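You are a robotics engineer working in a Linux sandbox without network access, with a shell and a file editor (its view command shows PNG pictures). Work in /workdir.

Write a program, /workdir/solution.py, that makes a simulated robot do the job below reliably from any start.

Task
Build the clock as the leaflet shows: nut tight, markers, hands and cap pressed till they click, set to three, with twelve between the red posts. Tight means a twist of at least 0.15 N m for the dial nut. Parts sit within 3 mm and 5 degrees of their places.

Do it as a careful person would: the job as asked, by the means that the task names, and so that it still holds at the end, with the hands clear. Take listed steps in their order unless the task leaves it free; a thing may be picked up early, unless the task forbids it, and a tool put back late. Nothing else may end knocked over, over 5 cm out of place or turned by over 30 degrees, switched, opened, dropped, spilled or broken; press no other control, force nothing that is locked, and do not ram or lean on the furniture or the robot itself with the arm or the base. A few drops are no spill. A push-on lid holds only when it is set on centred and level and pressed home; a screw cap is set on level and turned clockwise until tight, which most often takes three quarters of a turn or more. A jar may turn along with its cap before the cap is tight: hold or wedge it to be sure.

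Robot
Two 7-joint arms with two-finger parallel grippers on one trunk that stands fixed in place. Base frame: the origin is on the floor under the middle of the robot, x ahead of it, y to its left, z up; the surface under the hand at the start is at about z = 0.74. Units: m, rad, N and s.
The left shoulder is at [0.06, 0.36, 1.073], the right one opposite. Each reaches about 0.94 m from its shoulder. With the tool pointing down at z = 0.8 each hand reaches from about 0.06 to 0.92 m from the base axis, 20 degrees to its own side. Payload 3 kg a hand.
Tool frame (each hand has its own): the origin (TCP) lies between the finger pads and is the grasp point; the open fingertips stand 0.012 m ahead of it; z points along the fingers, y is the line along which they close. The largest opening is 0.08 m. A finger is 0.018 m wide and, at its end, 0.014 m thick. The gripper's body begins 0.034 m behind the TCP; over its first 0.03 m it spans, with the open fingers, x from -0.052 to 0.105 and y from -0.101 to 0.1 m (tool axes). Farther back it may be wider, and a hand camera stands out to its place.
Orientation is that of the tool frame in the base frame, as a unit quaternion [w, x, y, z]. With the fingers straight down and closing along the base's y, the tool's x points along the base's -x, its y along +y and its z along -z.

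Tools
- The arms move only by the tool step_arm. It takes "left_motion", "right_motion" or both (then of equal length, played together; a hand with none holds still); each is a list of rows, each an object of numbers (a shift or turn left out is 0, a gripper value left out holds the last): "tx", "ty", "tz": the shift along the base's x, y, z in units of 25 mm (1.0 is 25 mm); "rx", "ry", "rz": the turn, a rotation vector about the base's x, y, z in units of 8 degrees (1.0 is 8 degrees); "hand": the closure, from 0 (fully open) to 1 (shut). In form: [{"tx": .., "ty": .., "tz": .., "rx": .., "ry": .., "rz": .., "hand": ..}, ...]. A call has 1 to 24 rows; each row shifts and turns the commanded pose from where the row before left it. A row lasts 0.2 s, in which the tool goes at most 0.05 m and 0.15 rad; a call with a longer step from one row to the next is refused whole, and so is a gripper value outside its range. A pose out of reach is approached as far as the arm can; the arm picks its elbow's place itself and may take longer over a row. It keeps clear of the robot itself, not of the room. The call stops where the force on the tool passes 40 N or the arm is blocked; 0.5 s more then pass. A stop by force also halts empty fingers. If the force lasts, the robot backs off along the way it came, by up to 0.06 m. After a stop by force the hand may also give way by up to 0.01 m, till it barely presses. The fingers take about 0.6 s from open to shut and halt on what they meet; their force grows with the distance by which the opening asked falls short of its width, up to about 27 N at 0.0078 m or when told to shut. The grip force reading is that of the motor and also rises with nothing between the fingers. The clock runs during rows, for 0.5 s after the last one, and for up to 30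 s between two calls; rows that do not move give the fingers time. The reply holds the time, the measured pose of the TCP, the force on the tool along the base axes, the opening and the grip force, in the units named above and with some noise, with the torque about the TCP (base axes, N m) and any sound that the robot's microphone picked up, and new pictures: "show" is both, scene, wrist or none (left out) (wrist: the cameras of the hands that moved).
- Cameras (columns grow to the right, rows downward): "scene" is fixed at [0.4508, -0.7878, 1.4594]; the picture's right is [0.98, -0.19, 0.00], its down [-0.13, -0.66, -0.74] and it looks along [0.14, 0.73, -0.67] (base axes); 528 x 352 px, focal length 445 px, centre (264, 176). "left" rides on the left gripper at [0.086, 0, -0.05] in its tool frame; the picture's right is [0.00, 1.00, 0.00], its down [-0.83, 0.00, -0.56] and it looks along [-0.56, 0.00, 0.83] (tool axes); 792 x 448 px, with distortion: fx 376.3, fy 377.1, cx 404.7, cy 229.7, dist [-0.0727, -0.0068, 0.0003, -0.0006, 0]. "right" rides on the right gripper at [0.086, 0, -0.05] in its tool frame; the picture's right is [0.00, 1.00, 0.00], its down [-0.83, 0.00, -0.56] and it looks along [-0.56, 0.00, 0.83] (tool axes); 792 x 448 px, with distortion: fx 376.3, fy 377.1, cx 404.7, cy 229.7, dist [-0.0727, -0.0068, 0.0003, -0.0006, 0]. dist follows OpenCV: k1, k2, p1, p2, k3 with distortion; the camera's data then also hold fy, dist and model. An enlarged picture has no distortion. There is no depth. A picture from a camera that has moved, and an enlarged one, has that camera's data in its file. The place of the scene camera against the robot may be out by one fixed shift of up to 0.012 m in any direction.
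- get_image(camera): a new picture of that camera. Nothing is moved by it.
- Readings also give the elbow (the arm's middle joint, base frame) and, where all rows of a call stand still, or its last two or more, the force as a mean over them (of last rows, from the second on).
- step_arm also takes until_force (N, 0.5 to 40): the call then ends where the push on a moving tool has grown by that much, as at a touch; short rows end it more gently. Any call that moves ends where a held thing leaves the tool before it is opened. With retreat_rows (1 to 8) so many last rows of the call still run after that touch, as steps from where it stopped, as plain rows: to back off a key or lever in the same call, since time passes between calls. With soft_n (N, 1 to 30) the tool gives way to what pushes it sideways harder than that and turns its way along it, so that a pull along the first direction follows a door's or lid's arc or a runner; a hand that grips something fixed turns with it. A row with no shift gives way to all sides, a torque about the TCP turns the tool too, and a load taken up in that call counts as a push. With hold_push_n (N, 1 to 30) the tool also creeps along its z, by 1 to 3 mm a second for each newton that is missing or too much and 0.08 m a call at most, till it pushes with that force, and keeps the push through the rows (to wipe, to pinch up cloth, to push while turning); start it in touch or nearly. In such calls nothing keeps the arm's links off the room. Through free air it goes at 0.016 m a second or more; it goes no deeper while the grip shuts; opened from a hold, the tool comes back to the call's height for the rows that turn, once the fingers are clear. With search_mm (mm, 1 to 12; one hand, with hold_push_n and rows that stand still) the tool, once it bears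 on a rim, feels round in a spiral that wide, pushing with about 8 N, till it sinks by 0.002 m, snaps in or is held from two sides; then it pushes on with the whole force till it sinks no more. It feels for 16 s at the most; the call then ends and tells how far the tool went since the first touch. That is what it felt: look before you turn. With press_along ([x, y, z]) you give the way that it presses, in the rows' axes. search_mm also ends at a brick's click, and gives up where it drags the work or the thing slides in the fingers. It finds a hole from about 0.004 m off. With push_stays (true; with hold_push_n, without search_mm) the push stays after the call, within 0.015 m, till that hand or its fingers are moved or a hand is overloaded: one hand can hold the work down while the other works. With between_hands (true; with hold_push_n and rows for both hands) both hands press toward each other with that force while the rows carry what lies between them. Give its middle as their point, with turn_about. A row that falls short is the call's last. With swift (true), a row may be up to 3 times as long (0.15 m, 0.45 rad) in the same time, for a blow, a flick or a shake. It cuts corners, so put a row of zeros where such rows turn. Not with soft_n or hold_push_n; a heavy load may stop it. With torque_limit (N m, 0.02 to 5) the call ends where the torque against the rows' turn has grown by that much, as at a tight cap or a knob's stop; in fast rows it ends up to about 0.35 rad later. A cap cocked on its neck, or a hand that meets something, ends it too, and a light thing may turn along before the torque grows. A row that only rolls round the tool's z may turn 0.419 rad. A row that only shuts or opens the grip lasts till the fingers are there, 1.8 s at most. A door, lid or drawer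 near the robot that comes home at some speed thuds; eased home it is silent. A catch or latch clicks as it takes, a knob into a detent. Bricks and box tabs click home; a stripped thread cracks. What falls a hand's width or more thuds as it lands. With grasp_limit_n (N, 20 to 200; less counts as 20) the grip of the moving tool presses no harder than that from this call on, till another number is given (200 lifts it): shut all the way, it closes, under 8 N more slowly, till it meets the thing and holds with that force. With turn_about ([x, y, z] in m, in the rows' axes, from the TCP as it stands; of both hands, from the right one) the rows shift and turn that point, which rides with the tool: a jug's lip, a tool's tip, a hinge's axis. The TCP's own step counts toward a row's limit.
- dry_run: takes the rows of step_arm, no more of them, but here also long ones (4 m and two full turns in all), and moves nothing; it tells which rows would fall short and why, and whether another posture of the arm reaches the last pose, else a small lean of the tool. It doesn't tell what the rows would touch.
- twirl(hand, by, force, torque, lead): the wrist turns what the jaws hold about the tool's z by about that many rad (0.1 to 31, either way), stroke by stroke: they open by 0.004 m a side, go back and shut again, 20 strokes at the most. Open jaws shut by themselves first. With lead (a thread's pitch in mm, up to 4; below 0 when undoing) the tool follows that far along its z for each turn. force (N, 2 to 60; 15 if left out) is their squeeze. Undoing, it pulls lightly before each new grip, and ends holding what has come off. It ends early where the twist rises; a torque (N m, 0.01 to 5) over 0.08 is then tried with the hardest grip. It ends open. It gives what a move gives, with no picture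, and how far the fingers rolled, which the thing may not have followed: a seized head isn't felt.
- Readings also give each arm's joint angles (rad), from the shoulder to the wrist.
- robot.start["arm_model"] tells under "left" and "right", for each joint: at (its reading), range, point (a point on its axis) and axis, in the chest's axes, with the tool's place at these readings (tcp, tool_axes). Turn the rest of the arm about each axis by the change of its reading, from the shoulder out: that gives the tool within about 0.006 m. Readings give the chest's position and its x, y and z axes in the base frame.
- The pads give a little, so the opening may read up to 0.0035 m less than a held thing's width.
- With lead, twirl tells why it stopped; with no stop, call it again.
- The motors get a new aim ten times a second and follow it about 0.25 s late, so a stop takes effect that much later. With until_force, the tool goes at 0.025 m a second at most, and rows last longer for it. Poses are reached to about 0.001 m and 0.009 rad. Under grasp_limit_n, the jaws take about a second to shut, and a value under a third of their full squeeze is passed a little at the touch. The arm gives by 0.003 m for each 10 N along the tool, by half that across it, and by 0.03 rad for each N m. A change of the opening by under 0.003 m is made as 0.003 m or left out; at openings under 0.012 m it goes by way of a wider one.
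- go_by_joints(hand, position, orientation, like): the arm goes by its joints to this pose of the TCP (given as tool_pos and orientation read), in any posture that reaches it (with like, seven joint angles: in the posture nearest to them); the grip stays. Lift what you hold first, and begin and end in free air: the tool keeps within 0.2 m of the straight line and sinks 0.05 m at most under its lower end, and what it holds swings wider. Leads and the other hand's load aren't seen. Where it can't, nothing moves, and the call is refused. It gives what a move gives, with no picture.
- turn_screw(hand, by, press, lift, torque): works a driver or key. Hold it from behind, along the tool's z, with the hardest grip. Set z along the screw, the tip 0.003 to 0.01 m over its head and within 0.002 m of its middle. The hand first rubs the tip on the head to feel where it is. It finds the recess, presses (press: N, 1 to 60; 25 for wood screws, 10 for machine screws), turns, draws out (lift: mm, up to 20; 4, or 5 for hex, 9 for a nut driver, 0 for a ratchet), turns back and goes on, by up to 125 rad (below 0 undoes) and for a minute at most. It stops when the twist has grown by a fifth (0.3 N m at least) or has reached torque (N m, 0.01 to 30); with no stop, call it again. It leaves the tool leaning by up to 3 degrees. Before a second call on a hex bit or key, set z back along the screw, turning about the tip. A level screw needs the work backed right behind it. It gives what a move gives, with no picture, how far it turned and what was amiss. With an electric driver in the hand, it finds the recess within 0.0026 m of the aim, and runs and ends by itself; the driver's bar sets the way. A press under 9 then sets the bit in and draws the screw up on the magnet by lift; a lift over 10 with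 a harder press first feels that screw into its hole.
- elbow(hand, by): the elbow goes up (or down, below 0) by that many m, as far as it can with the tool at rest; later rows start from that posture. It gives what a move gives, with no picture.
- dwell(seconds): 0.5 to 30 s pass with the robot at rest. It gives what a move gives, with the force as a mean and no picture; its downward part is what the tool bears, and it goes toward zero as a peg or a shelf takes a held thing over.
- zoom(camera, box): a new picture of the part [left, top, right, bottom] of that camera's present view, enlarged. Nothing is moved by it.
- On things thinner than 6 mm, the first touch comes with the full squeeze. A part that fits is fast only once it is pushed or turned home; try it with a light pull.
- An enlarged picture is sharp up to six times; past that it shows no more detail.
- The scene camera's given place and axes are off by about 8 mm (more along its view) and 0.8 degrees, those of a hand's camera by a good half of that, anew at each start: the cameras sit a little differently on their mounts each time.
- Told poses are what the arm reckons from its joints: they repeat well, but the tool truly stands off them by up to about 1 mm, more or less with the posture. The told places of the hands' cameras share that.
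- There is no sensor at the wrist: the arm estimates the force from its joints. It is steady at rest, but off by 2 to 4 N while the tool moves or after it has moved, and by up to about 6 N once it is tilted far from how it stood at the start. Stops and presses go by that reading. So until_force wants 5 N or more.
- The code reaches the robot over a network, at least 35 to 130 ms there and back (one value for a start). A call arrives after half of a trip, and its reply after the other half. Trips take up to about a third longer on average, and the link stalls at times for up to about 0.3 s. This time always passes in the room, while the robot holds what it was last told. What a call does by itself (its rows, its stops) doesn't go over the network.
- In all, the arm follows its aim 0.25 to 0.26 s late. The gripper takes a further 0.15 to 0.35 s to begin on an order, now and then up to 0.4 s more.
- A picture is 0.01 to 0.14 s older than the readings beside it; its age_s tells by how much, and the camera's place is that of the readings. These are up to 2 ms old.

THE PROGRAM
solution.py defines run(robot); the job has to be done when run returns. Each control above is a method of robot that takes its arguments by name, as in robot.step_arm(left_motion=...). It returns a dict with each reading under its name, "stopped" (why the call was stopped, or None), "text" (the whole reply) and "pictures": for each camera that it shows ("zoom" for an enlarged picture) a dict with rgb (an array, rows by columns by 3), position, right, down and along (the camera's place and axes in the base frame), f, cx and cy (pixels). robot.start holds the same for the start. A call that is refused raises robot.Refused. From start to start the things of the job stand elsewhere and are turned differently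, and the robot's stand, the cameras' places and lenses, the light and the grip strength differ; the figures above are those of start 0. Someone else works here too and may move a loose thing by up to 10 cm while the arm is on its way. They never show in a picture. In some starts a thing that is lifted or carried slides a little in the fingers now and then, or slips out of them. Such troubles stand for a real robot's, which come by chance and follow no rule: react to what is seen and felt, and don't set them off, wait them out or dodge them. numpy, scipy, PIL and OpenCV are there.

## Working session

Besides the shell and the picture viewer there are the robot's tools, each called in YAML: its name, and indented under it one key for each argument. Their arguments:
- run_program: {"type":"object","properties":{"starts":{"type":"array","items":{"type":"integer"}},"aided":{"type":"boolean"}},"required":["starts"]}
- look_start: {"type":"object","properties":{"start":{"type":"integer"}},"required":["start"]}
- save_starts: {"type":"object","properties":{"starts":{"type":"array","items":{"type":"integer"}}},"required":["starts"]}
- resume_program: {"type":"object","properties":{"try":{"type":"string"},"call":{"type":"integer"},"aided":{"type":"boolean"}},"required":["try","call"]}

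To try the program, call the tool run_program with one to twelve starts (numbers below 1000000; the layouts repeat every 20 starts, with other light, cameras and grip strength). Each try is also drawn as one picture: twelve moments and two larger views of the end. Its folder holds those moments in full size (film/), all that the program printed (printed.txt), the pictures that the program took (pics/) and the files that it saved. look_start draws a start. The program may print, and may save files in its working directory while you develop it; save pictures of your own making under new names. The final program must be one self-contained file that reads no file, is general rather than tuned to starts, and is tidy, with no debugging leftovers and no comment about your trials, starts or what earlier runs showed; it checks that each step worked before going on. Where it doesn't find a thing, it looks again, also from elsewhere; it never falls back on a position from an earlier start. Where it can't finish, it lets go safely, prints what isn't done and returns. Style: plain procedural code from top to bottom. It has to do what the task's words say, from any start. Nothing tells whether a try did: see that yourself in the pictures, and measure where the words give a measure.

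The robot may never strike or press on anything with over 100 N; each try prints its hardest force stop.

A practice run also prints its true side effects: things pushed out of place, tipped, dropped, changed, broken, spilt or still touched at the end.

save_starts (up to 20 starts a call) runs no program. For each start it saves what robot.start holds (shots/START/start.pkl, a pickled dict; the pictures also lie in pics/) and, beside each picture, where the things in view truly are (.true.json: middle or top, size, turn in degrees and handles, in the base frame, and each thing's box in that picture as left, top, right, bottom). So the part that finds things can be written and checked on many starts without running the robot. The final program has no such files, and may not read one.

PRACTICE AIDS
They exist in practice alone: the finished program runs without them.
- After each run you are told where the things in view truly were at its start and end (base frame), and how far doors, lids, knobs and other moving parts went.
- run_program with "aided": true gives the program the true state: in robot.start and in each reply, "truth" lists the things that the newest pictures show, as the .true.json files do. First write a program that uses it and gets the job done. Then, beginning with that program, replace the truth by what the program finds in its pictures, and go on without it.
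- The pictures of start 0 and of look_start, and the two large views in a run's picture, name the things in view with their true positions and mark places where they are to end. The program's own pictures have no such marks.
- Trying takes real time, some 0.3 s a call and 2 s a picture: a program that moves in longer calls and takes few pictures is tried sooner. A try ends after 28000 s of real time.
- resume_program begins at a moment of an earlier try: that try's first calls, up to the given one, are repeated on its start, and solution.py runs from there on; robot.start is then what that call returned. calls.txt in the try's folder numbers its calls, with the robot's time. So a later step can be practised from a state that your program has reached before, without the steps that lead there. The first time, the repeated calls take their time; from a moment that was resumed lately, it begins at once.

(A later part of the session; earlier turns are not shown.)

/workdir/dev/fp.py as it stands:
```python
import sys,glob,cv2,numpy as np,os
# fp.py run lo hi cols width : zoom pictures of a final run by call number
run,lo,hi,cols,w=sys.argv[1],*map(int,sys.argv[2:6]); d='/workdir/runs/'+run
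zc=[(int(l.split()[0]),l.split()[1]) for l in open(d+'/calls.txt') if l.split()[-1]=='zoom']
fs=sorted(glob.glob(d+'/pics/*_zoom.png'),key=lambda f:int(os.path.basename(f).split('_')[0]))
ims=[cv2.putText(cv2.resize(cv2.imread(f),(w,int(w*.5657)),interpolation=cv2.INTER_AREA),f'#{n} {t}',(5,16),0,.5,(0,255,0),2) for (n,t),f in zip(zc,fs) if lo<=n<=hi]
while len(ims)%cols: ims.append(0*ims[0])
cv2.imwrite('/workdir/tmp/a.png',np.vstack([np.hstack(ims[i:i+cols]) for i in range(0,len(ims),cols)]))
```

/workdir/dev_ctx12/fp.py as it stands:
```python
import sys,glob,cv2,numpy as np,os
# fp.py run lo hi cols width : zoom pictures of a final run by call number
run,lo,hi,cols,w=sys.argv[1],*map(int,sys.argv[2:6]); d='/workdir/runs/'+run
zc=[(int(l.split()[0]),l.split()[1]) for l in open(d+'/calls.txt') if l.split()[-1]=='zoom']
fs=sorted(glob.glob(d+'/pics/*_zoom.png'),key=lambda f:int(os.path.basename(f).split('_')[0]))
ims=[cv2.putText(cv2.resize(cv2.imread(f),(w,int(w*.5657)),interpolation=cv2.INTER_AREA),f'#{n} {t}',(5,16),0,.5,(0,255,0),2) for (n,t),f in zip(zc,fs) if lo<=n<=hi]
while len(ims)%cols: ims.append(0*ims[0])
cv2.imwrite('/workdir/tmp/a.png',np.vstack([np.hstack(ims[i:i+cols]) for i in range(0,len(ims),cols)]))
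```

```bash
cd /workdir; sed -n 408,452p runs/078_start226/log.txt | cut -c1-200; sed -n 573,634p runs/078_start226/log.txt | cut -c1-200
```

```text
== step 13 small marker 3 call 474 real 626 elbow y 0.30
  #475 t765 step_arm 1{'hand': 0.7749999999999999}  l [ 540.1 -173.7  832.1] F[ 1. -1. -1.] w17.5 
  #476 t766 step_arm 2  l [ 540.1 -173.7  880.2] F[ 1.  0. -1.] w17.5 
  #477 t768 step_arm 7  l [442.3  76.2 879.8] F[1. 0. 0.] w17.5 
  #478 t770 go_by_joints 0 [ 0.62  0.13  0.02  2.48 -0.    0.53 -0.15] l [443.1  76.3 879.4] F[1. 0. 1.] w17.5 
   part small marker [443.81  75.21 765.15] 0.95 True
  #481 t773 step_arm 3  l [444.   75.4 799.1] F[-0.  1. -0.] w17.5 
   part small marker [443.54  74.92 766.54] 0.95 True
  #484 t775 step_arm 1  l [443.3  75.8 784.9] F[-1.  0. -0.] w17.5 
  #485 t777 step_arm 7 {'until_force': 6.0} l [442.6  75.3 772.1] F[ 0.  0. -0.] w17.5 
  #486 t778 step_arm 1{'hand': 1.0}  l [442.6  75.3 772.1] F[ 0.  0. -0.] w10.6 
   grip [ 0.03 -0.01  4.62] -45 False
  #487 t779 step_arm 3  l [442.5  75.4 781.6] F[ 0.  1. -0.] w10.6 
  #488 t780 step_arm 3  l [442.4  75.6 879.8] F[ 1.  0. -0.] w10.6 
  #489 t782 step_arm 11  l [482.8  31.3 879.9] F[ 1.  1. -1.] w0.0 heard: thud stopped in row 4 (left hand): the held thing left the tool; the commanded pose is now the measured one
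Trouble with the small marker 3: the small marker slipped out of the fingers
  #492 t786 step_arm 6  l [ 492.  -100.6  958. ] F[ 0.  0. -1.] w0.0 
   cradle [ 515.63 -105.49  740.07] -100.5 0.97
  #495 t789 step_arm 4  l [584.6 -81.7 880.2] F[ 0.  1. -0.] w0.0 
  #496 t790 step_arm 1  l [584.8 -81.1 862.5] F[ 1. -0.  0.] w0.0 
   dial [ 0.34 -0.1   0.16] 0.92
   sits [ 0.04 -0.05  4.26] 0.08 0.22
  #500 t792 step_arm 1  l [584.2 -80.7 879.2] F[ 2.  1. -1.] w0.0 
  #501 t794 go_by_joints 0 [ 0.67  0.64  0.03  1.65 -0.02  0.86 -0.34] l [585.3 -81.1 879.9] F[ 0.  0. -0.] w0.0 
  #502 t795 step_arm 1  l [584.7 -81.1 861.7] F[1. 0. 0.] w0.0 
   dial [-0.28  0.15 -0.47] 0.94
   sits [1.01 0.6  3.18] 0.05 0.1
  #506 t798 step_arm 1  l [584.7 -81.1 879.4] F[ 1. -1. -0.] w0.0 
  #507 t799 step_arm 6  l [462.2  58.5 960.7] F[ 1.  0. -0.] w0.0 
  #508 t802 go_by_joints 0 [0.46 0.18 0.12 2.1  0.2  1.19 0.47] l [462.5  58.8 960.4] F[ 0. -0. -1.] w0.0 
  #514 t810 step_arm 4  l [449.3 122.1 886.1] F[-0. -0.  0.] w0.0 
  #515 t813 go_by_joints 0 [ 0.53  0.12  0.07  2.44 -0.33  0.76 -0.71] l [448.7 122.4 885.4] F[ 0.  1. -1.] w0.0 
  #518 t816 step_arm 3  l [443.9 127.4 885.6] F[ 0. -1. -1.] w0.0 
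  #519 t819 go_by_joints 0 [0.49 0.14 0.02 2.4  0.16 0.85 0.38] l [444.1 127.4 885.3] F[ 1. -0. -0.] w0.0 
   stray small marker [443.64 122.39 762.9 ] [442.9  121.9  762.63] 2 -99 0.93 True
  #522 t828 step_arm 1{'hand': 0.7749999999999999}  l [444.  127.4 885.4] F[ 1. -1. -1.] w17.9 
  #523 t830 step_arm 4  l [442.7 121.9 879.6] F[ 0.  1. -0.] w17.9 
   part small marker [444.22 122.1  765.2 ] 0.96 True
  #526 t832 step_arm 3  l [444.1 122.4 798.5] F[1. 1. 0.] w17.9 
   part small marker [444.11 121.79 766.28] 0.96 True
  #529 t835 step_arm 1  l [443.  122.2 784.2] F[0. 0. 1.] w17.9 
  #530 t837 step_arm 7 {'until_force': 6.0} l [443.4 121.8 771.7] F[1. 0. 0.] w17.9 
  #531 t838 step_arm 1{'hand': 1.0}  l [443.3 121.8 771.7] F[1. 0. 0.] w10.3 
   grip [-0.05  0.    4.7 ] 15 False
  #532 t839 step_arm 3  l [443.3 121.9 781.2] F[ 1.  0. -0.] w10.3 
== step 18 small marker 8 call 657 real 820 elbow y 0.34
  #658 t997 step_arm 2  l [491.  -36.9 880.3] F[ 0.  0. -0.] w20.5 
  #659 t999 step_arm 7  l [ 530.2  170.4 1020.7] F[-0.  0. -0.] w20.5 
  #665 t1003 step_arm 3  l [ 420.7  170.3 1019.9] F[ 1. -0.  0.] w20.5 
  #671 t1007 step_arm 5  l [ 600.5  200.3 1019.8] F[ 0. -1.  0.] w20.5 
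  #677 t1011 step_arm 7  l [ 479.8  -40.3 1040.9] F[ 1.  0. -0.] w20.5 
  #683 t1015 step_arm 4  l [ 620.7   19.8 1040.5] F[0. 1. 1.] w20.5 
  #689 t1021 go_by_joints 0 [ 0.02 -0.38 -0.    2.14  0.    1.38  0.02] l [ 500.2  350.  1199.7] F[ 0. -0.  0.] w20.5 
  #690 t1023 step_arm 6  r [ 509.3 -301.6 1080.8] F[ 2.  2. -0.] w80.2 
  #696 t1027 step_arm 3  r [ 419.4 -330.8 1019.8] F[2. 0. 1.] w80.2 
  #702 t1032 step_arm 5  r [ 599.8 -349.8 1019.6] F[ 1.  1. -1.] w80.2 
  #708 t1037 step_arm 7  r [ 480.9  -99.4 1040.5] F[1. 0. 1.] w80.2 
  #714 t1041 step_arm 4  r [ 620.3 -140.5 1039.3] F[2. 0. 1.] w80.2 
  #720 t1046 step_arm 7  r [805.7 -88.  903.6] F[ 2. -1.  2.] w80.2  stopped in row 7 (right hand): the force on the tool passed its limit at 40 N (the readings are from after the stop); the commanded
Trouble with the small marker 8: a move was stopped: stopped in row 7 (right hand): the force on the tool passed its limit at 40 N (the readings are from after the stop); the commanded pose is now the
  #722 t1050 step_arm 15  r [ 360.5 -440.1 1049.5] F[ 1. -1.  1.] w80.2 
  #723 t1054 step_arm 13  l [493.  -99.3 959.3] F[ 0. -0. -0.] w20.5 
  #724 t1056 go_by_joints 0 [0.69 0.47 0.09 1.68 0.15 1.18 0.7 ] l [ 492.7 -100.2  958.7] F[ 1.  0. -1.] w20.5 
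   cradle [ 515.84 -105.66  739.98] -100.5 0.99
  #727 t1059 step_arm 3  l [459.7 -58.4 881. ] F[ 1.  1. -0.] w20.5 
  #728 t1060 step_arm 1  l [460.9 -57.7 861.9] F[0. 1. 1.] w20.5 
   dial [-0.33 -0.51  0.24] 0.94
   sits [-0.02 -1.17  4.74] 0.1 0.08
  #732 t1062 step_arm 1  l [460.5 -58.3 880. ] F[-0. -1. -2.] w20.5 
  #733 t1065 go_by_joints 0 [ 0.77  0.36  0.04  2.11 -0.02  0.67 -0.23] l [459.9 -58.4 880. ] F[ 0. -0. -1.] w20.5 
  #734 t1066 step_arm 1  l [460.  -58.4 862.6] F[ 1. -0.  0.] w20.5 
   dial [0.14 0.71 0.12] 0.89
   sits [0.04 0.02 3.73] 0.03 0.21
  #738 t1068 step_arm 1  l [460.2 -58.3 879.9] F[1. 0. 1.] w20.5 
  #739 t1071 step_arm 11  l [ 529.4  170.1 1019.8] F[ 1.  0. -0.] w20.5 
  #745 t1074 step_arm 3  l [ 419.3  170.5 1019.5] F[ 0. -0. -0.] w20.5 
  #751 t1078 step_arm 5  l [ 599.6  200.1 1019.3] F[-0.  0. -2.] w20.5 
  #757 t1083 step_arm 7  l [ 479.5  -39.5 1039.6] F[ 0.  1. -1.] w20.5 
  #763 t1087 step_arm 4  l [ 619.8   20.1 1039.9] F[ 1. -2.  1.] w20.5 
  #769 t1092 go_by_joints 0 [ 0.02 -0.38  0.    2.13  0.    1.39  0.02] l [ 500.6  349.7 1199.7] F[-0.  1. -0.] w20.5 
  #770 t1094 step_arm 6  r [ 510.  -299.9 1079.6] F[1. 1. 2.] w80.2 
  #776 t1098 step_arm 3  r [ 420.  -330.6 1018.9] F[2. 2. 2.] w80.2 
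  #782 t1102 step_arm 5  r [ 600.6 -350.9 1020.4] F[2. 0. 1.] w80.2 
  #788 t1106 step_arm 7  r [ 479.4  -99.5 1040.2] F[2. 1. 0.] w80.2 
  #794 t1110 step_arm 4  r [ 620.4 -140.7 1039.2] F[ 2.  1. -0.] w80.2 
  #800 t1145 step_arm 10  r [ 359.5 -439.3 1049.4] F[ 2. -2.  1.] w80.2 
  #801 t1149 step_arm 12  l [507.7   8.8 880.5] F[ 1.  1. -0.] w20.5 
  #802 t1151 go_by_joints 0 [ 0.76  0.41 -0.05  2.01 -0.22  0.91 -0.71] l [507.5   9.1 880.9] F[ 1.  0. -1.] w20.5 
  #805 t1154 step_arm 3  l [501.4  13.2 881.4] F[0. 0. 0.] w20.5 
  #806 t1156 go_by_joints 0 [0.55 0.41 0.08 2.   0.15 0.95 0.53] l [502.1  14.1 880.9] F[ 0.  0. -1.] w20.5 
   stray small marker [501.99   9.21 757.99] [498.15   8.65 746.79] 93 -8 0.52 True
  #809 t1176 step_arm 6  l [ 410.  -164.6  881.5] F[-0.  0. -1.] w20.5 
  #812 t1179 step_arm 2  l [ 406.4 -164.7  880.6] F[ 1.  0. -0.] w20.5 
  #813 t1181 go_by_joints 0 [0.79 0.51 0.16 1.89 0.25 0.81 1.28] l [ 405.4 -164.   880.4] F[-0.  1. -0.] w20.5 
   stray small marker [ 408.01 -169.2   757.99] [ 412.33 -169.23  788.73] 118 -4 0.43 False
  #816 t1207 step_arm 9  l [579.8 148.3 880.8] F[-1. -1. -0.] w20.5 
  #817 t1212 go_by_joints 0 [ 0.48  0.36 -0.04  2.09 -0.31  0.82 -0.91] l [579.6 147.5 881.2] F[ 1. -0. -2.] w20.5 
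  #820 t1214 step_arm 3  l [574.7 152.5 880.4] F[-0.  0. -0.] w20.5 
  #821 t1217 go_by_joints 0 [0.32 0.4  0.04 2.   0.09 0.99 0.3 ] l [574.5 153.  881.2] F[ 0.  0. -1.] w20.5 
   stray small marker [574.28 147.39 757.99] [554.16 144.27 752.34] 167 -114 0.34 False
  #824 t1228 step_arm 6  l [661.1 371.8 880. ] F[-0.  0.  0.] w20.5 
  #825 t1232 go_by_joints 0 [ 0.26  0.44 -0.24  2.02 -0.25  0.72 -1.34] l [660.8 371.7 880.3] F[1. 0. 0.] w20.5 
  #828 t1235 step_arm 3  l [655.4 378.1 880.8] F[ 1. -1. -1.] w20.5 
  #829 t1238 go_by_joints 0 [-0.02  0.52 -0.01  1.81 -0.    1.07 -0.03] l [655.7 378.3 880.3] F[ 0. -1.  0.] w20.5 
   stray small marker [655.78 372.89 757.99] [637.62 368.37 727.65] 80 11 0.15 False
Trouble with the small marker 8: the small marker was not found
  #833 t1259 step_arm 13  l [ 491.8 -100.   958.7] F[ 1. -0. -0.] w20.5 
```

View /workdir/runs/078_start226/film.png

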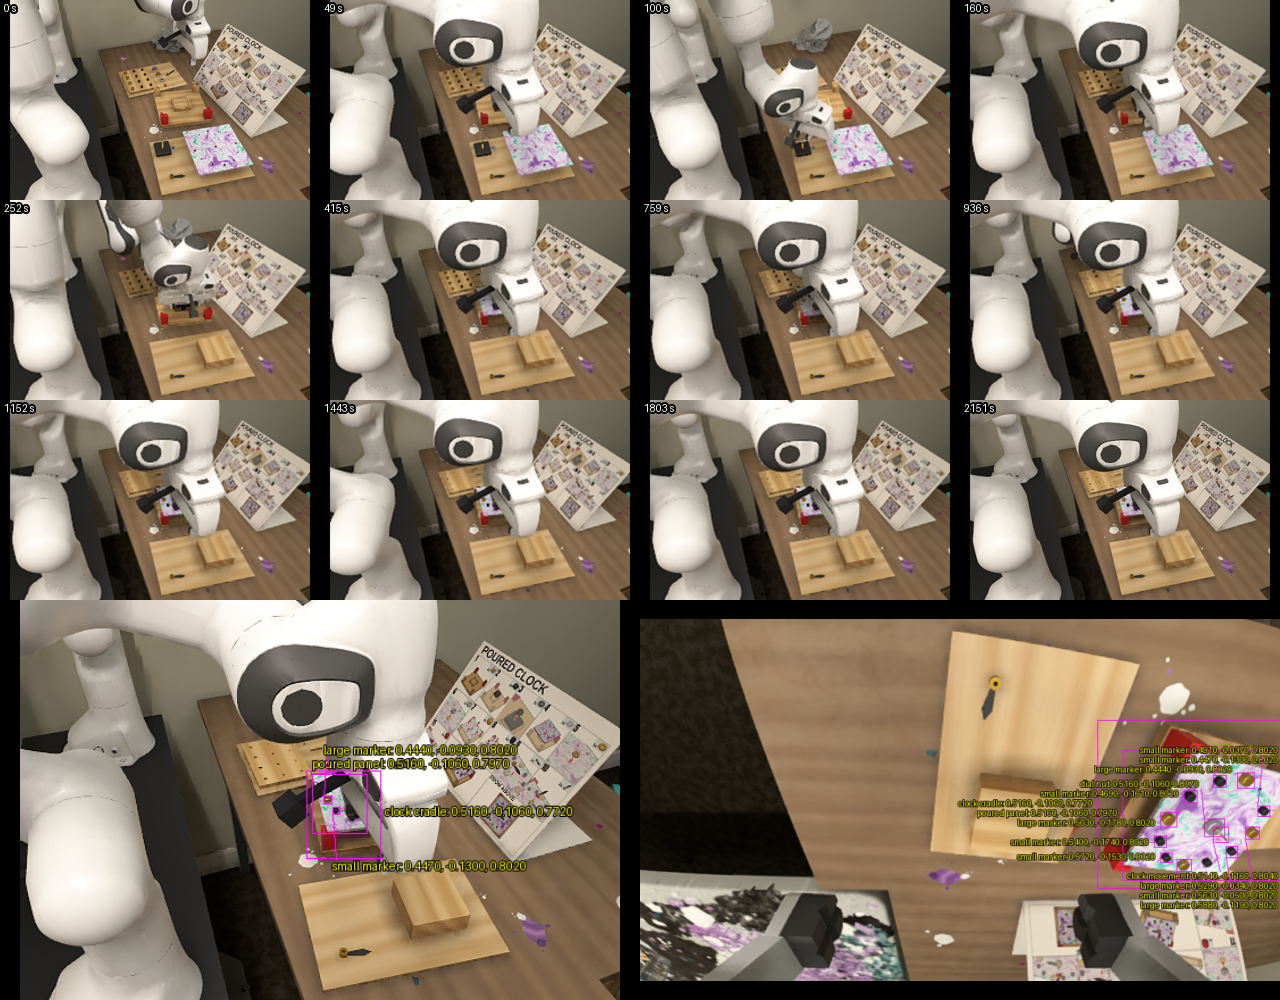

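```bash
cd /workdir; cat dev/m2.py; ls runs/078_start226/v07* runs/078_start226/v08* | head -60 | xargs -n1 basename | tr '\n' ' '; python3 dev/fp.py runs/078_start226 802 809 2 600
```

```text
import sys,cv2,numpy as np,glob
# m2.py cols width RUN:n ...   (n may be 'last' or a-b)
cols=int(sys.argv[1]); w=int(sys.argv[2]); fs=[]
for a in sys.argv[3:]:
    run,ns=a.split(':'); allf=sorted(glob.glob(f'/workdir/runs/{run}/v*.jpg'))
    for n in ns.split(','):
        if n=='last': fs.append((run,allf[-1])); continue
        lo,hi=(n.split('-')+[n])[:2]
        fs+=[(run,f) for f in allf if int(lo)<=int(f[-8:-4])<=int(hi)]
h=int(w*.5657); ims=[cv2.putText(cv2.resize(cv2.imread(f),(w,h),interpolation=cv2.INTER_AREA),r[-7:],(w-110,18),0,.6,(0,255,0),2) for r,f in fs]
while len(ims)%cols: ims.append(0*ims[0])
cv2.imwrite('/workdir/tmp/a.png',np.vstack([np.hstack(ims[i:i+cols]) for i in range(0,len(ims),cols)]))
v0701.jpg v0707.jpg v0713.jpg v0719.jpg v0726.jpg v0730.jpg v0731.jpg v0736.jpg v0737.jpg v0744.jpg v0750.jpg v0756.jpg v0762.jpg v0768.jpg v0775.jpg v0781.jpg v0787.jpg v0793.jpg v0799.jpg v0804.jpg v0808.jpg v0811.jpg v0815.jpg v0819.jpg v0823.jpg v0827.jpg v0831.jpg v0835.jpg v0839.jpg v0840.jpg v0846.jpg v0847.jpg v0854.jpg v0860.jpg v0865.jpg v0872.jpg v0878.jpg v0884.jpg v0891.jpg v0897.jpg Traceback (most recent call last):
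  File "/workdir/dev/fp.py", line 4, in <module>
    zc=[(int(l.split()[0]),l.split()[1]) for l in open(d+'/calls.txt') if l.split()[-1]=='zoom']
                                                  ~~~~^^^^^^^^^^^^^^^^
FileNotFoundError: [Errno 2] No such file or directory: '/workdir/runs/runs/078_start226/calls.txt'
```

View /workdir/tmp/a.png

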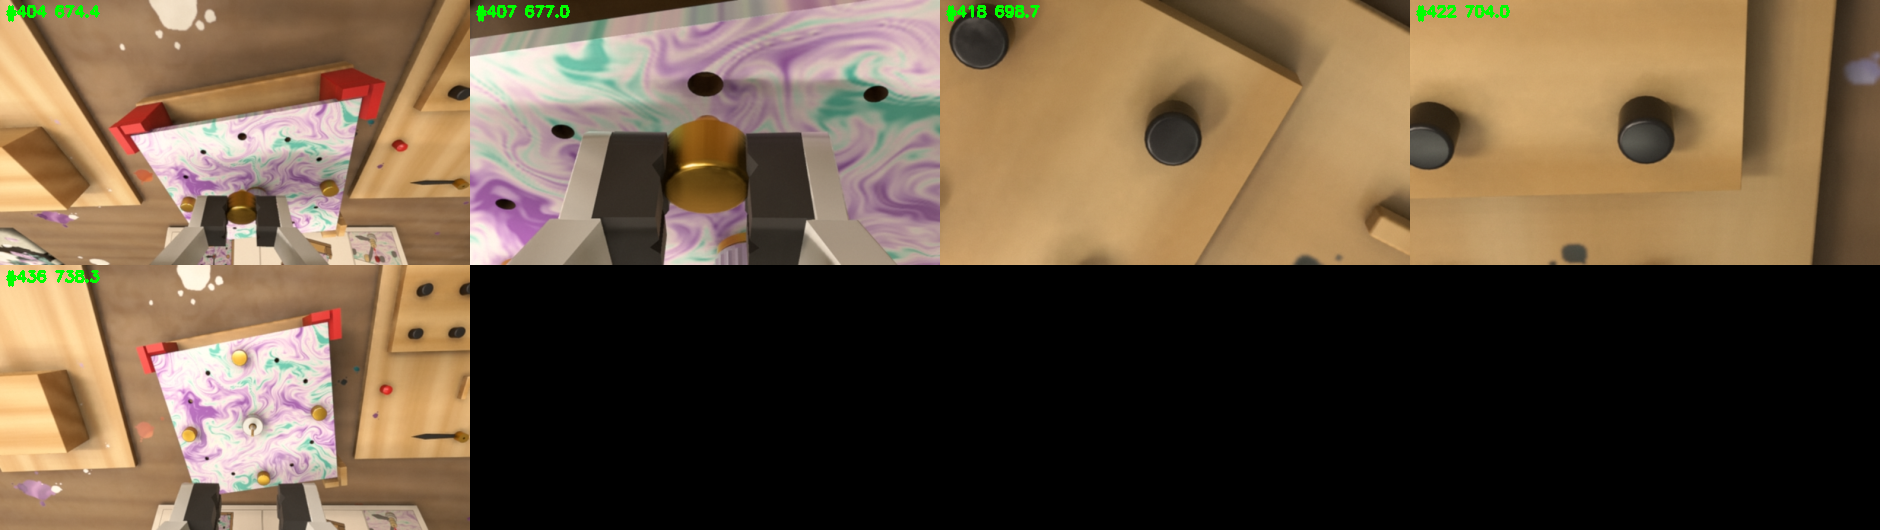

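```bash
cd /workdir; python3 dev/m2.py 3 620 078_start226:513,804,808,719,682,768
```

```text
(no output)
```

View /workdir/tmp/a.png

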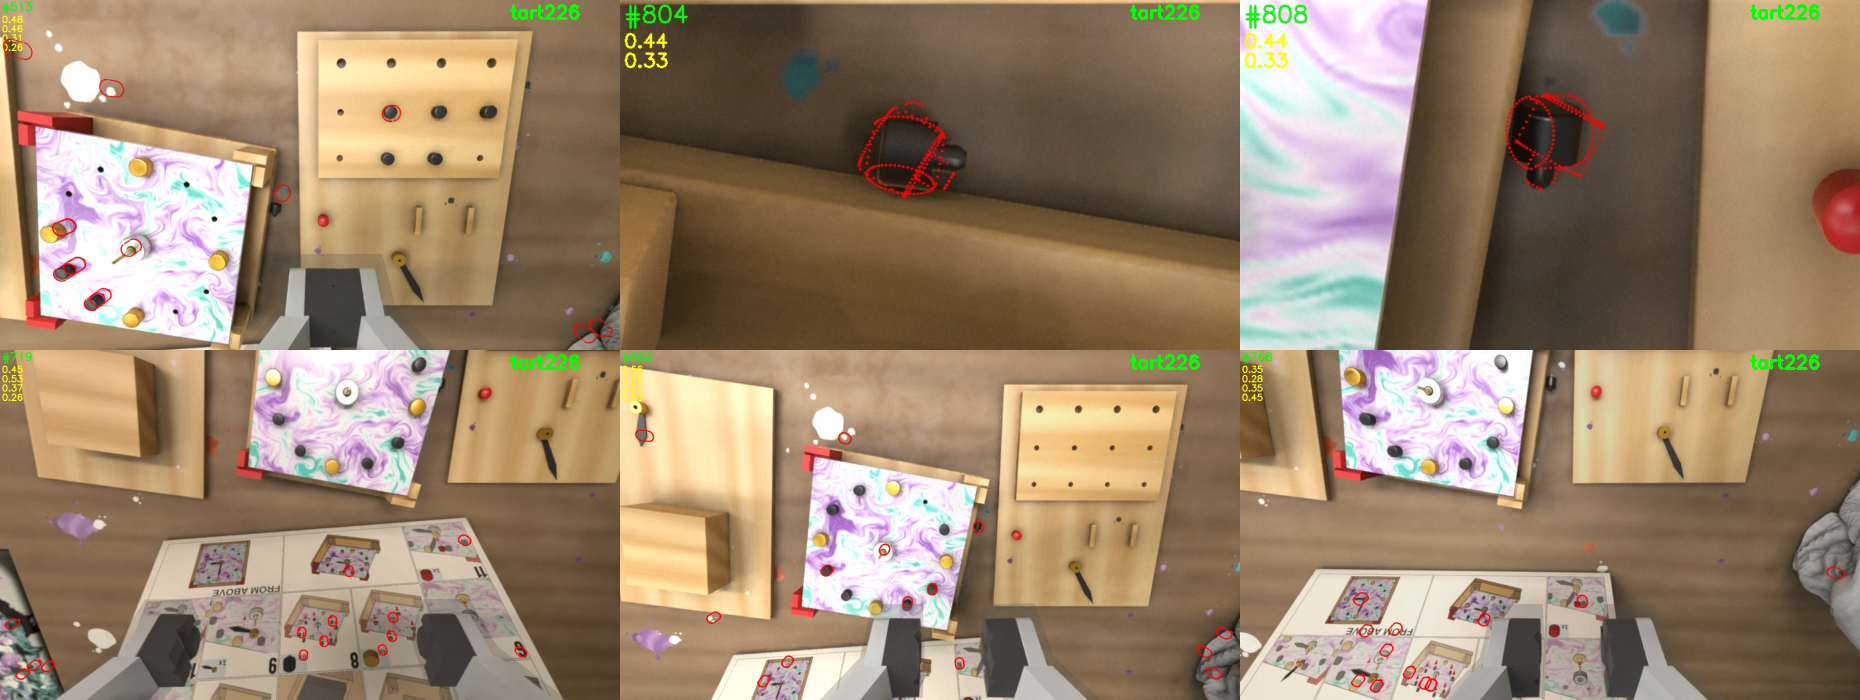

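```bash
cd /workdir; cat dev/p1_base.py
```

```text
"""Builds the clock in the leaflet's order: movement, rubber washer, panel, brass washer, nut, markers, hands, cap."""
from functools import partial
from itertools import dropwhile, islice, permutations
from types import SimpleNamespace

import cv2
import numpy as np
from scipy.ndimage import gaussian_filter1d, maximum_filter
from scipy.optimize import least_squares
from scipy.spatial.transform import Rotation

MM = 0.001
DEG = np.pi / 180
UP = np.array([0.0, 0.0, 1.0])
HANDS = ("left", "right")

# The robot. A tool pose is (x, y, z, yaw, lean about x, lean about y); yaw 0 has the camera toward the robot.
SIDE = {"left": 1, "right": -1}
TOOL_DOWN = np.diag([-1.0, 1.0, -1.0])
FULL_OPENING, LEAST_OPENING = 80 * MM, 0.6 * MM  # under the least, nothing is between the jaws
FINGERTIP = 12 * MM
HAND_POINTS = MM * np.array(  # in the tool's frame: its body, the box on its back, the camera and the wrist
    [(x, y, -34) for x in (-20, 0, 20) for y in np.linspace(-101, 101, 15)]
    + [(x, y, z) for x in (-52, -36) for y in (-30, 0, 30) for z in (-45, -65, -85)]
    + [(x, y, -46) for x in (72, 88, 105) for y in (-14, 14)]
    + [(x, y, z) for x in (-50, 50) for y in (-40, 0, 40) for z in (-105, -135, -165)])
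TABLE_Z = 0.74
WORK_AREA = ((0.2, -0.75), (0.95, 0.6))  # the corners of the area in which things are looked for

# The kit. Heights are above the table unless a name says otherwise.
BOARD = 9 * MM
CASE_HALF, CASE_HEIGHT = 27.5 * MM, 16.5 * MM
SHAFT = ((4 * MM, 36.8 * MM), (2.35 * MM, 46 * MM), (1.35 * MM, 60 * MM))  # radius, top above the case's foot
HANGER = (46.5 * MM, 8.5 * MM, 2 * MM)  # reach from the shaft, half width, height above the case's foot
POCKET_FLOOR, POCKET_TOP, SEAT, GUIDE_TOP = 34.5 * MM, 39.6 * MM, 54 * MM, 63.5 * MM
POST, BASE_HALF, BASE_TOP = (74.2 * MM, 101 * MM), 102.5 * MM, 20 * MM
PANEL_HALF, PANEL_THICKNESS, PANEL_ON_BLOCK = 90 * MM, 6 * MM, 55 * MM
HOLE_CIRCLE = 73 * MM
CLOCK_STEPS = MM * np.array([(103, 64), (82, 70), (67, 86), (14, 100)])  # half widths and heights that enclose the clock
NUT_PITCH, NUT_TWIST = 1 * MM, 0.24  # the twist in N m, with a margin over the 0.15 asked for
HOLE_RADIUS = {"large marker": 3.85 * MM, "small marker": 2.62 * MM, "shaft": 4.5 * MM}
SEATS = {"rubber washer": CASE_HEIGHT, "brass washer": 26.3 * MM, "dial nut": 28.3 * MM,  # above the case's foot
         "hour hand": 39.6 * MM, "minute hand": 48.2 * MM, "cap": 56.2 * MM}
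HOURS = {"hour hand": 3, "minute hand": 12}
UNDER = {"hour hand": "dial nut", "minute hand": "hour hand", "cap": "minute hand"}


def round_part(radius, height, top, grip, tint, bore=0.0, bevel=0.0, dome=0.0, pin=(0, 0), blade=()):
    """Sizes in millimetres. top is the height of its top where it is laid out, grip how far the fingertips reach below that."""
    return SimpleNamespace(radius=radius * MM, height=height * MM, top=top * MM, grip=grip * MM, tint=tint,
                           bore=bore * MM, bevel=bevel * MM, dome=dome * MM, pin_radius=pin[0] * MM,
                           pin=pin[1] * MM, blade=np.array(blade) * MM)


PARTS = {
    "rubber washer": round_part(13, 4, 20, 4.5, "dark", bore=4.4),
    "brass washer": round_part(11, 2, 18, 3.2, "gold", bore=4.4),
    "dial nut": round_part(11.4, 9, 18, 7.8, "grey", bore=4.3, bevel=0.75),
    "large marker": round_part(8, 9, 28, 7.8, "gold", bevel=0.8, pin=(3.7, 5)),
    "small marker": round_part(6, 9, 28, 7.8, "dark", bevel=0.8, pin=(2.45, 5)),
    "hour hand": round_part(7, 8, 17, 6.8, "gold", bore=2.6, blade=((12, 3.8), (32.2, 6.5), (45.3, 0.3))),
    "minute hand": round_part(7, 8, 17, 6.8, "gold", bore=1.6, blade=((12, 3), (46, 4.5), (64.8, 0.3))),
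    "cap": round_part(6, 9, 18, 7.5, "red", dome=3),
}

W = SimpleNamespace()  # the robot and what is known so far


class Trouble(Exception):
    """A step did not go as planned."""


# ---------------------------------------------------------------- frames

def frame(position=(0, 0, 0), rotation=np.eye(3)):
    result = np.eye(4)
    result[:3, :3], result[:3, 3] = rotation, position
    return result


def turn(vector):
    return Rotation.from_rotvec(vector).as_matrix()


def turn_vector(rotation):
    return Rotation.from_matrix(rotation).as_rotvec()


def upright(position, yaw=0.0):
    return frame(position, turn(yaw * UP))


def nudge(x):
    """The frame for three shifts and a rotation vector."""
    return frame(x[:3], turn(x[3:6]))


def place(pose, points):
    return np.asarray(points, float) @ pose[:3, :3].T + pose[:3, 3]


def inverse(pose):
    return np.linalg.inv(pose)


def heading(angle):
    return np.stack([np.cos(angle), np.sin(angle), np.zeros_like(angle)], -1)


def bearing(vector):
    return np.arctan2(vector[1], vector[0])


def lean_of(pose):
    return np.arccos(np.clip(pose[2, 2], -1, 1))


def tipped(pose, vector, pivot):
    """A pose turned by a rotation vector about one of its own points."""
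    point = place(pose, pivot)
    return frame(point, turn(vector)) @ frame(-point) @ pose


def wrap(angle, period=2 * np.pi):
    return (angle + period / 2) % period - period / 2


def unit(vectors):
    return vectors / np.linalg.norm(vectors, axis=-1, keepdims=True)


def apart(a, b):
    """Level distance between two points."""
    return float(np.hypot(a[0] - b[0], a[1] - b[1]))


def tool_frame(pose):
    return frame(pose[:3], turn([pose[4], pose[5], 0]) @ turn(pose[3] * UP) @ TOOL_DOWN)


def tool_pose(tool, near_yaw):
    """The inverse of tool_frame, with the yaw that lies nearest to near_yaw."""
    axis = np.cross(UP, -tool[:3, 2])
    lean = axis / np.sinc(np.arccos(np.clip(-tool[2, 2], -1, 1)) / np.pi)
    yaw = bearing((turn(-lean) @ tool[:3, :3] @ TOOL_DOWN)[:, 0])
    return np.r_[tool[:3, 3], near_yaw + wrap(yaw - near_yaw), lean[:2]]


def pose_at(position, yaw=0.0, pitch=0.0):
    """A tool pose; a pitch above zero makes the camera look more steeply down."""
    return np.r_[position, yaw, pitch * heading(yaw + np.pi / 2)[:2]]


def shifted(pose, shift):
    return pose + np.r_[shift, 0, 0, 0]


def raised(pose, by):
    return shifted(pose, by * UP)


# ---------------------------------------------------------------- moving

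def listen(reply):
    """Follows by ear whether the part in work has clicked home or popped out again, and passes on any touch of the arm."""
    for line in reply["text"].splitlines():
        if "leant on" in line:
            print(f"Warning: {line}")
        for word in line.replace(",", " ").split() if line.startswith("heard") else ():
            W.clicked = {"snap": True, "click": True, "pop": False}.get(word, W.clicked)
    return reply


def note(reply):
    """Keeps a reply, and notices in it when a held thing has slipped. Low down, jaws that stay apart may be on the shaft."""
    before, held, W.reply, W.settled = W.reply, W.held, listen(reply), False
    if held is None or opening(held.hand) > held.least:
        return reply
    W.reply = listen(W.robot.dwell(seconds=1))
    position = reading(held.hand, "tool_pos")
    if opening(held.hand) > LEAST_OPENING and position[2] > W.table + CLOCK_STEPS[-1][1] + FINGERTIP:
        held.least, held.spoiled = LEAST_OPENING, True
        raise Trouble(f"the {held.name} has shifted in the fingers")
    W.held, W.lost = None, (position + before[held.hand + "_tool_pos"]) / 2
    raise Trouble(f"the {held.name} slipped out of the fingers")


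def reading(hand, name):
    return np.array(W.reply[f"{hand}_{name}"])


def tool_now(hand):
    w, x, y, z = reading(hand, "orientation")
    return frame(reading(hand, "tool_pos"), Rotation.from_quat([x, y, z, w]).as_matrix())


def pose_now(hand):
    return tool_pose(tool_now(hand), W.aim[hand][3])


def opening(hand):
    return float(reading(hand, "grip_width"))


def row(shift=np.zeros(3), spin=np.zeros(3)):
    values = np.r_[np.asarray(shift) / (25 * MM), np.asarray(spin) / (8 * DEG)]
    return dict(zip(("tx", "ty", "tz", "rx", "ry", "rz"), map(float, values)))


def play(paths, **options):
    """Runs the hands through lists of tool poses, one row each. Returns why it was stopped, or None."""
    count = len(next(iter(paths.values())))
    for first in range(0, count, 24):
        motions = {}
        for hand, path in paths.items():
            tools = [tool_frame(pose) for pose in [W.aim[hand], *path[first:first + 24]]]
            motions[hand + "_motion"] = [row(b[:3, 3] - a[:3, 3], turn_vector(b[:3, :3] @ a[:3, :3].T))
                                         for a, b in zip(tools, tools[1:])]
        stopped = note(W.robot.step_arm(**motions, **options))["stopped"]
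        for hand, path in paths.items():
            done = path[first:first + 24]
            W.aim[hand] = np.array(done[len(done) // 2 if stopped else -1])
            if stopped:
                W.aim[hand] = pose_now(hand)
        if stopped:
            return stopped
    return None


def lines(goals, speed):
    """Straight paths from the present aims to the goals, all with the same number of rows."""
    steps = 1
    for hand, goal in goals.items():
        change = goal - W.aim[hand]
        steps = max(steps, np.linalg.norm(change[:3]) / (0.2 * speed),
                    (abs(change[3]) + np.linalg.norm(change[4:])) / 0.14)
    return {hand: list(np.linspace(W.aim[hand], goal, int(np.ceil(steps)) + 1)[1:]) for hand, goal in goals.items()}


def move_hands(goals, speed=0.2):
    """A move through free air, gentle with a part in hand. The arm lands a little off its aim, so the aim is averaged."""
    stopped = play(lines(goals, speed if W.held is None else min(speed, 0.1)))
    if stopped:
        raise Trouble(f"a move was stopped: {stopped}")
    for hand, goal in goals.items():
        error = pose_now(hand) - goal
        if np.linalg.norm(error[:3]) > 6 * MM:
            W.aim[hand] = goal + error
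            raise Trouble(f"the {hand} hand fell short of its goal")
        W.aim[hand] = goal + 0.3 * error


def move(hand, goal, speed=0.2):
    move_hands({hand: goal}, speed)


def lift(hand, by, speed=0.1):
    """Straight up from a touch or a press, after which the aim is no longer known."""
    play(lines({hand: raised(W.aim[hand], by)}, speed))
    W.aim[hand] = pose_now(hand)


def set_jaws(hand, width, force=200):
    """A stop by force halts the fingers, so the order is then given again."""
    closure = float(np.clip(1 - width / FULL_OPENING, 0, 1))
    for _ in range(3):
        if not note(W.robot.step_arm(**{hand + "_motion": [{"hand": closure}]}, grasp_limit_n=force))["stopped"]:
            return
        W.aim[hand] = pose_now(hand)


def rest(seconds=0.5):
    note(W.robot.dwell(seconds=seconds))
    W.settled = True


def shoulder(hand):
    return np.array([0.06, 0.36 * SIDE[hand], 1.073])


def azimuth(hand, pose):
    return bearing(pose[:3] - shoulder(hand))


def follow_wrist(hand):
    """Takes up the tool's pose after the arm has gone its own way."""
    W.aim[hand][3] = SIDE[hand] * reading(hand, "joint angles")[6] + azimuth(hand, W.aim[hand])
    W.aim[hand] = pose_now(hand)


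def spare_reach(hand, pose):
    """How much farther the arm could stretch at this tool pose."""
    axis = tool_frame(pose)[:3, 2]
    offset = pose[:3] - 0.207 * axis - shoulder(hand)
    along = offset @ axis
    return 0.719 - np.hypot(along, np.linalg.norm(offset - along * axis) - 0.088)


def cramped(hand, pose, margin=0.0):
    """By how much the wrist is too near the shoulder at this tool pose. The elbow then cannot fold and swings outward."""
    return max(0.0, 0.31 + margin - apart(pose[:3] - 0.207 * tool_frame(pose)[:3, 2], shoulder(hand)))


def roomy(hand, pose):
    """The tool pose shifted from or toward the shoulder, as far as the elbow or the arm's length needs."""
    return shifted(pose, (cramped(hand, pose) - max(0.0, 12 * MM - spare_reach(hand, pose))) * heading(azimuth(hand, pose)))


def spare_roll(hand, pose):
    """How far the last wrist joint stays from its stops at this tool pose."""
    roll = SIDE[hand] * (pose[3] - azimuth(hand, pose))
    return min(119 * DEG - roll, roll + 209 * DEG)


# ---------------------------------------------------------------- cameras

def told_camera(picture):
    axes = np.array([picture["right"], picture["down"], picture["along"]]).T
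    return frame(picture["position"], Rotation.from_matrix(axes).as_matrix())


def project(view, points):
    seen = (np.asarray(points) - view.camera[:3, 3]) @ view.camera[:3, :3]
    return seen[..., :2] / np.maximum(seen[..., 2:], 1e-3) * view.f + view.centre


def on_level(view, pixels, z):
    """Where the rays through these pixels meet the height z."""
    slopes = (np.asarray(pixels) - view.centre) / view.f
    rays = np.concatenate([slopes, np.ones_like(slopes[..., :1])], -1) @ view.camera[:3, :3].T
    return view.camera[:3, 3] + rays * (z - view.camera[2, 3]) / rays[..., 2:]


def hide(view, corners):
    """Marks the part of a view that a convex body with these corners covers."""
    hull = cv2.convexHull(np.clip(project(view, corners), -2e4, 2e4).astype(np.int32))
    cv2.fillConvexPoly(view.clear, hull, 0)


def make_view(hand, picture, rgb, f, centre, clear):
    """A picture with its calibrated camera, the tool's frame at that moment and the fingers masked."""
    tool = frame(reading(hand, "tool_pos"), (told_camera(picture) @ inverse(W.told_mount[hand]))[:3, :3])
    view = SimpleNamespace(hand=hand, shade=np.log(rgb.astype(np.float32) + 16), clear=clear, fields={},
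                           f=f, centre=np.array(centre), tool=tool, camera=tool @ W.mount[hand])
    half, margin = opening(hand) / 2, W.mount_doubt[hand]
    for side in (-1, 1):
        for sections in (((0.012, 0, 0.014), (-0.006, 0, 0.014)), ((-0.006, 0.005, 0.014), (-0.03, 0.013, 0.03))):
            hide(view, place(tool, [(x * (0.0095 + margin), side * (half + y), z + margin) for x in (-1, 1)
                                    for z, inner, outer in sections for y in (inner - margin / 4, outer + margin)]))
    return view


def enlarge(hand, box):
    if not W.settled:
        rest()
    return listen(W.robot.zoom(camera=hand, box=[float(edge) for edge in box]))["pictures"]["zoom"]


def close_view(hand, points, margin):
    """An enlarged picture that holds these points with a margin around them."""
    lens = W.lens[hand]
    seen = place(inverse(tool_now(hand) @ W.mount[hand]), np.atleast_2d(points))
    slopes = seen[:, :2] / seen[:, 2:]
    square = (slopes ** 2).sum(1, keepdims=True).clip(0, 2)
    pixels = slopes * (1 + lens.k1 * square + lens.k2 * square ** 2) * lens.f + lens.centre
    spread = margin * lens.f / seen[:, 2:] * np.sqrt(1 + square)
    low, high = (pixels - spread).min(0), (pixels + spread).max(0)
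    size = lens.size * np.clip(((high - low) / lens.size).max(), 1 / 6, 1)
    corner = np.clip((low + high - size) / 2, 0, lens.size - size)
    picture = enlarge(hand, np.r_[corner, corner + size])
    rgb = picture["rgb"]
    centre = (picture["cx"] - 0.5, picture["cy"] - 0.5)
    return make_view(hand, picture, rgb, picture["f"], centre, np.ones(rgb.shape[:2], np.uint8))


def wide_view(hand):
    """The camera's whole field at twice its resolution, blended from four enlarged pictures."""
    lens = W.lens[hand]
    f, size, centre = 2 * lens.f, tuple(int(n) for n in 2.1 * lens.size), 2.1 * lens.centre
    total, weights = np.zeros((size[1], size[0], 3), np.float32), np.zeros(size[::-1], np.float32)
    for corner in np.array([(0, 0), (0.46, 0), (0, 0.46), (0.46, 0.46)]):
        picture = enlarge(hand, np.r_[corner * lens.size, (corner + 0.54) * lens.size])
        scale = f / picture["f"]
        warp = np.c_[scale * np.eye(2), centre - scale * np.array([picture["cx"] - 0.5, picture["cy"] - 0.5])]
        inside = np.pad(np.ones(np.array(picture["rgb"].shape[:2]) - 4, np.uint8), 2)
        weight = cv2.warpAffine(cv2.distanceTransform(inside, cv2.DIST_L1, 3), warp, size)
        tile = cv2.warpAffine(picture["rgb"], warp, size).astype(np.float32)
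        shared = (weight > 1) & (weights > 1)
        if shared.any():
            tile *= (total[shared] / weights[shared, None]).sum(0) / tile[shared].sum(0)
        total += tile * weight[..., None]
        weights += weight
    rgb = total / np.maximum(weights, 1e-6)[..., None]
    return make_view(hand, picture, rgb, f, centre, (weights > 1).astype(np.uint8))


def viewpoint(hand, target, distance, yaw=0.0, pitch=0.0):
    """The tool pose that has the target in the middle of the hand's picture."""
    pose = pose_at(np.zeros(3), yaw, pitch)
    pose[:3] = target - place(tool_frame(pose) @ W.mount[hand], [0, 0, distance])
    return pose


def begin(robot):
    W.robot, W.reply, W.table, W.pushed = robot, robot.start, TABLE_Z, 0.0
    W.settled = W.clicked = W.panel_carried = W.panel_seated = False
    W.cradle = W.movement = W.panel = W.leaflet = W.held = W.lost = W.taken = W.examined = None
    W.views, W.failed_grips, W.homes, W.filled = [], [], {}, set()
    W.aim, W.lens, W.told_mount, W.mount, W.mount_doubt = {}, {}, {}, {}, {}
    for hand in HANDS:
        picture = robot.start["pictures"][hand]
        W.aim[hand] = tool_pose(tool_now(hand), 0.0)
        W.lens[hand] = SimpleNamespace(f=picture["f"], centre=np.array([picture["cx"], picture["cy"]]),
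                                       k1=picture["dist"][0], k2=picture["dist"][1],
                                       size=np.array(picture["rgb"].shape[1::-1], float))
        W.told_mount[hand] = inverse(tool_now(hand)) @ told_camera(picture)
        W.mount[hand], W.mount_doubt[hand] = W.told_mount[hand], 8 * MM
```

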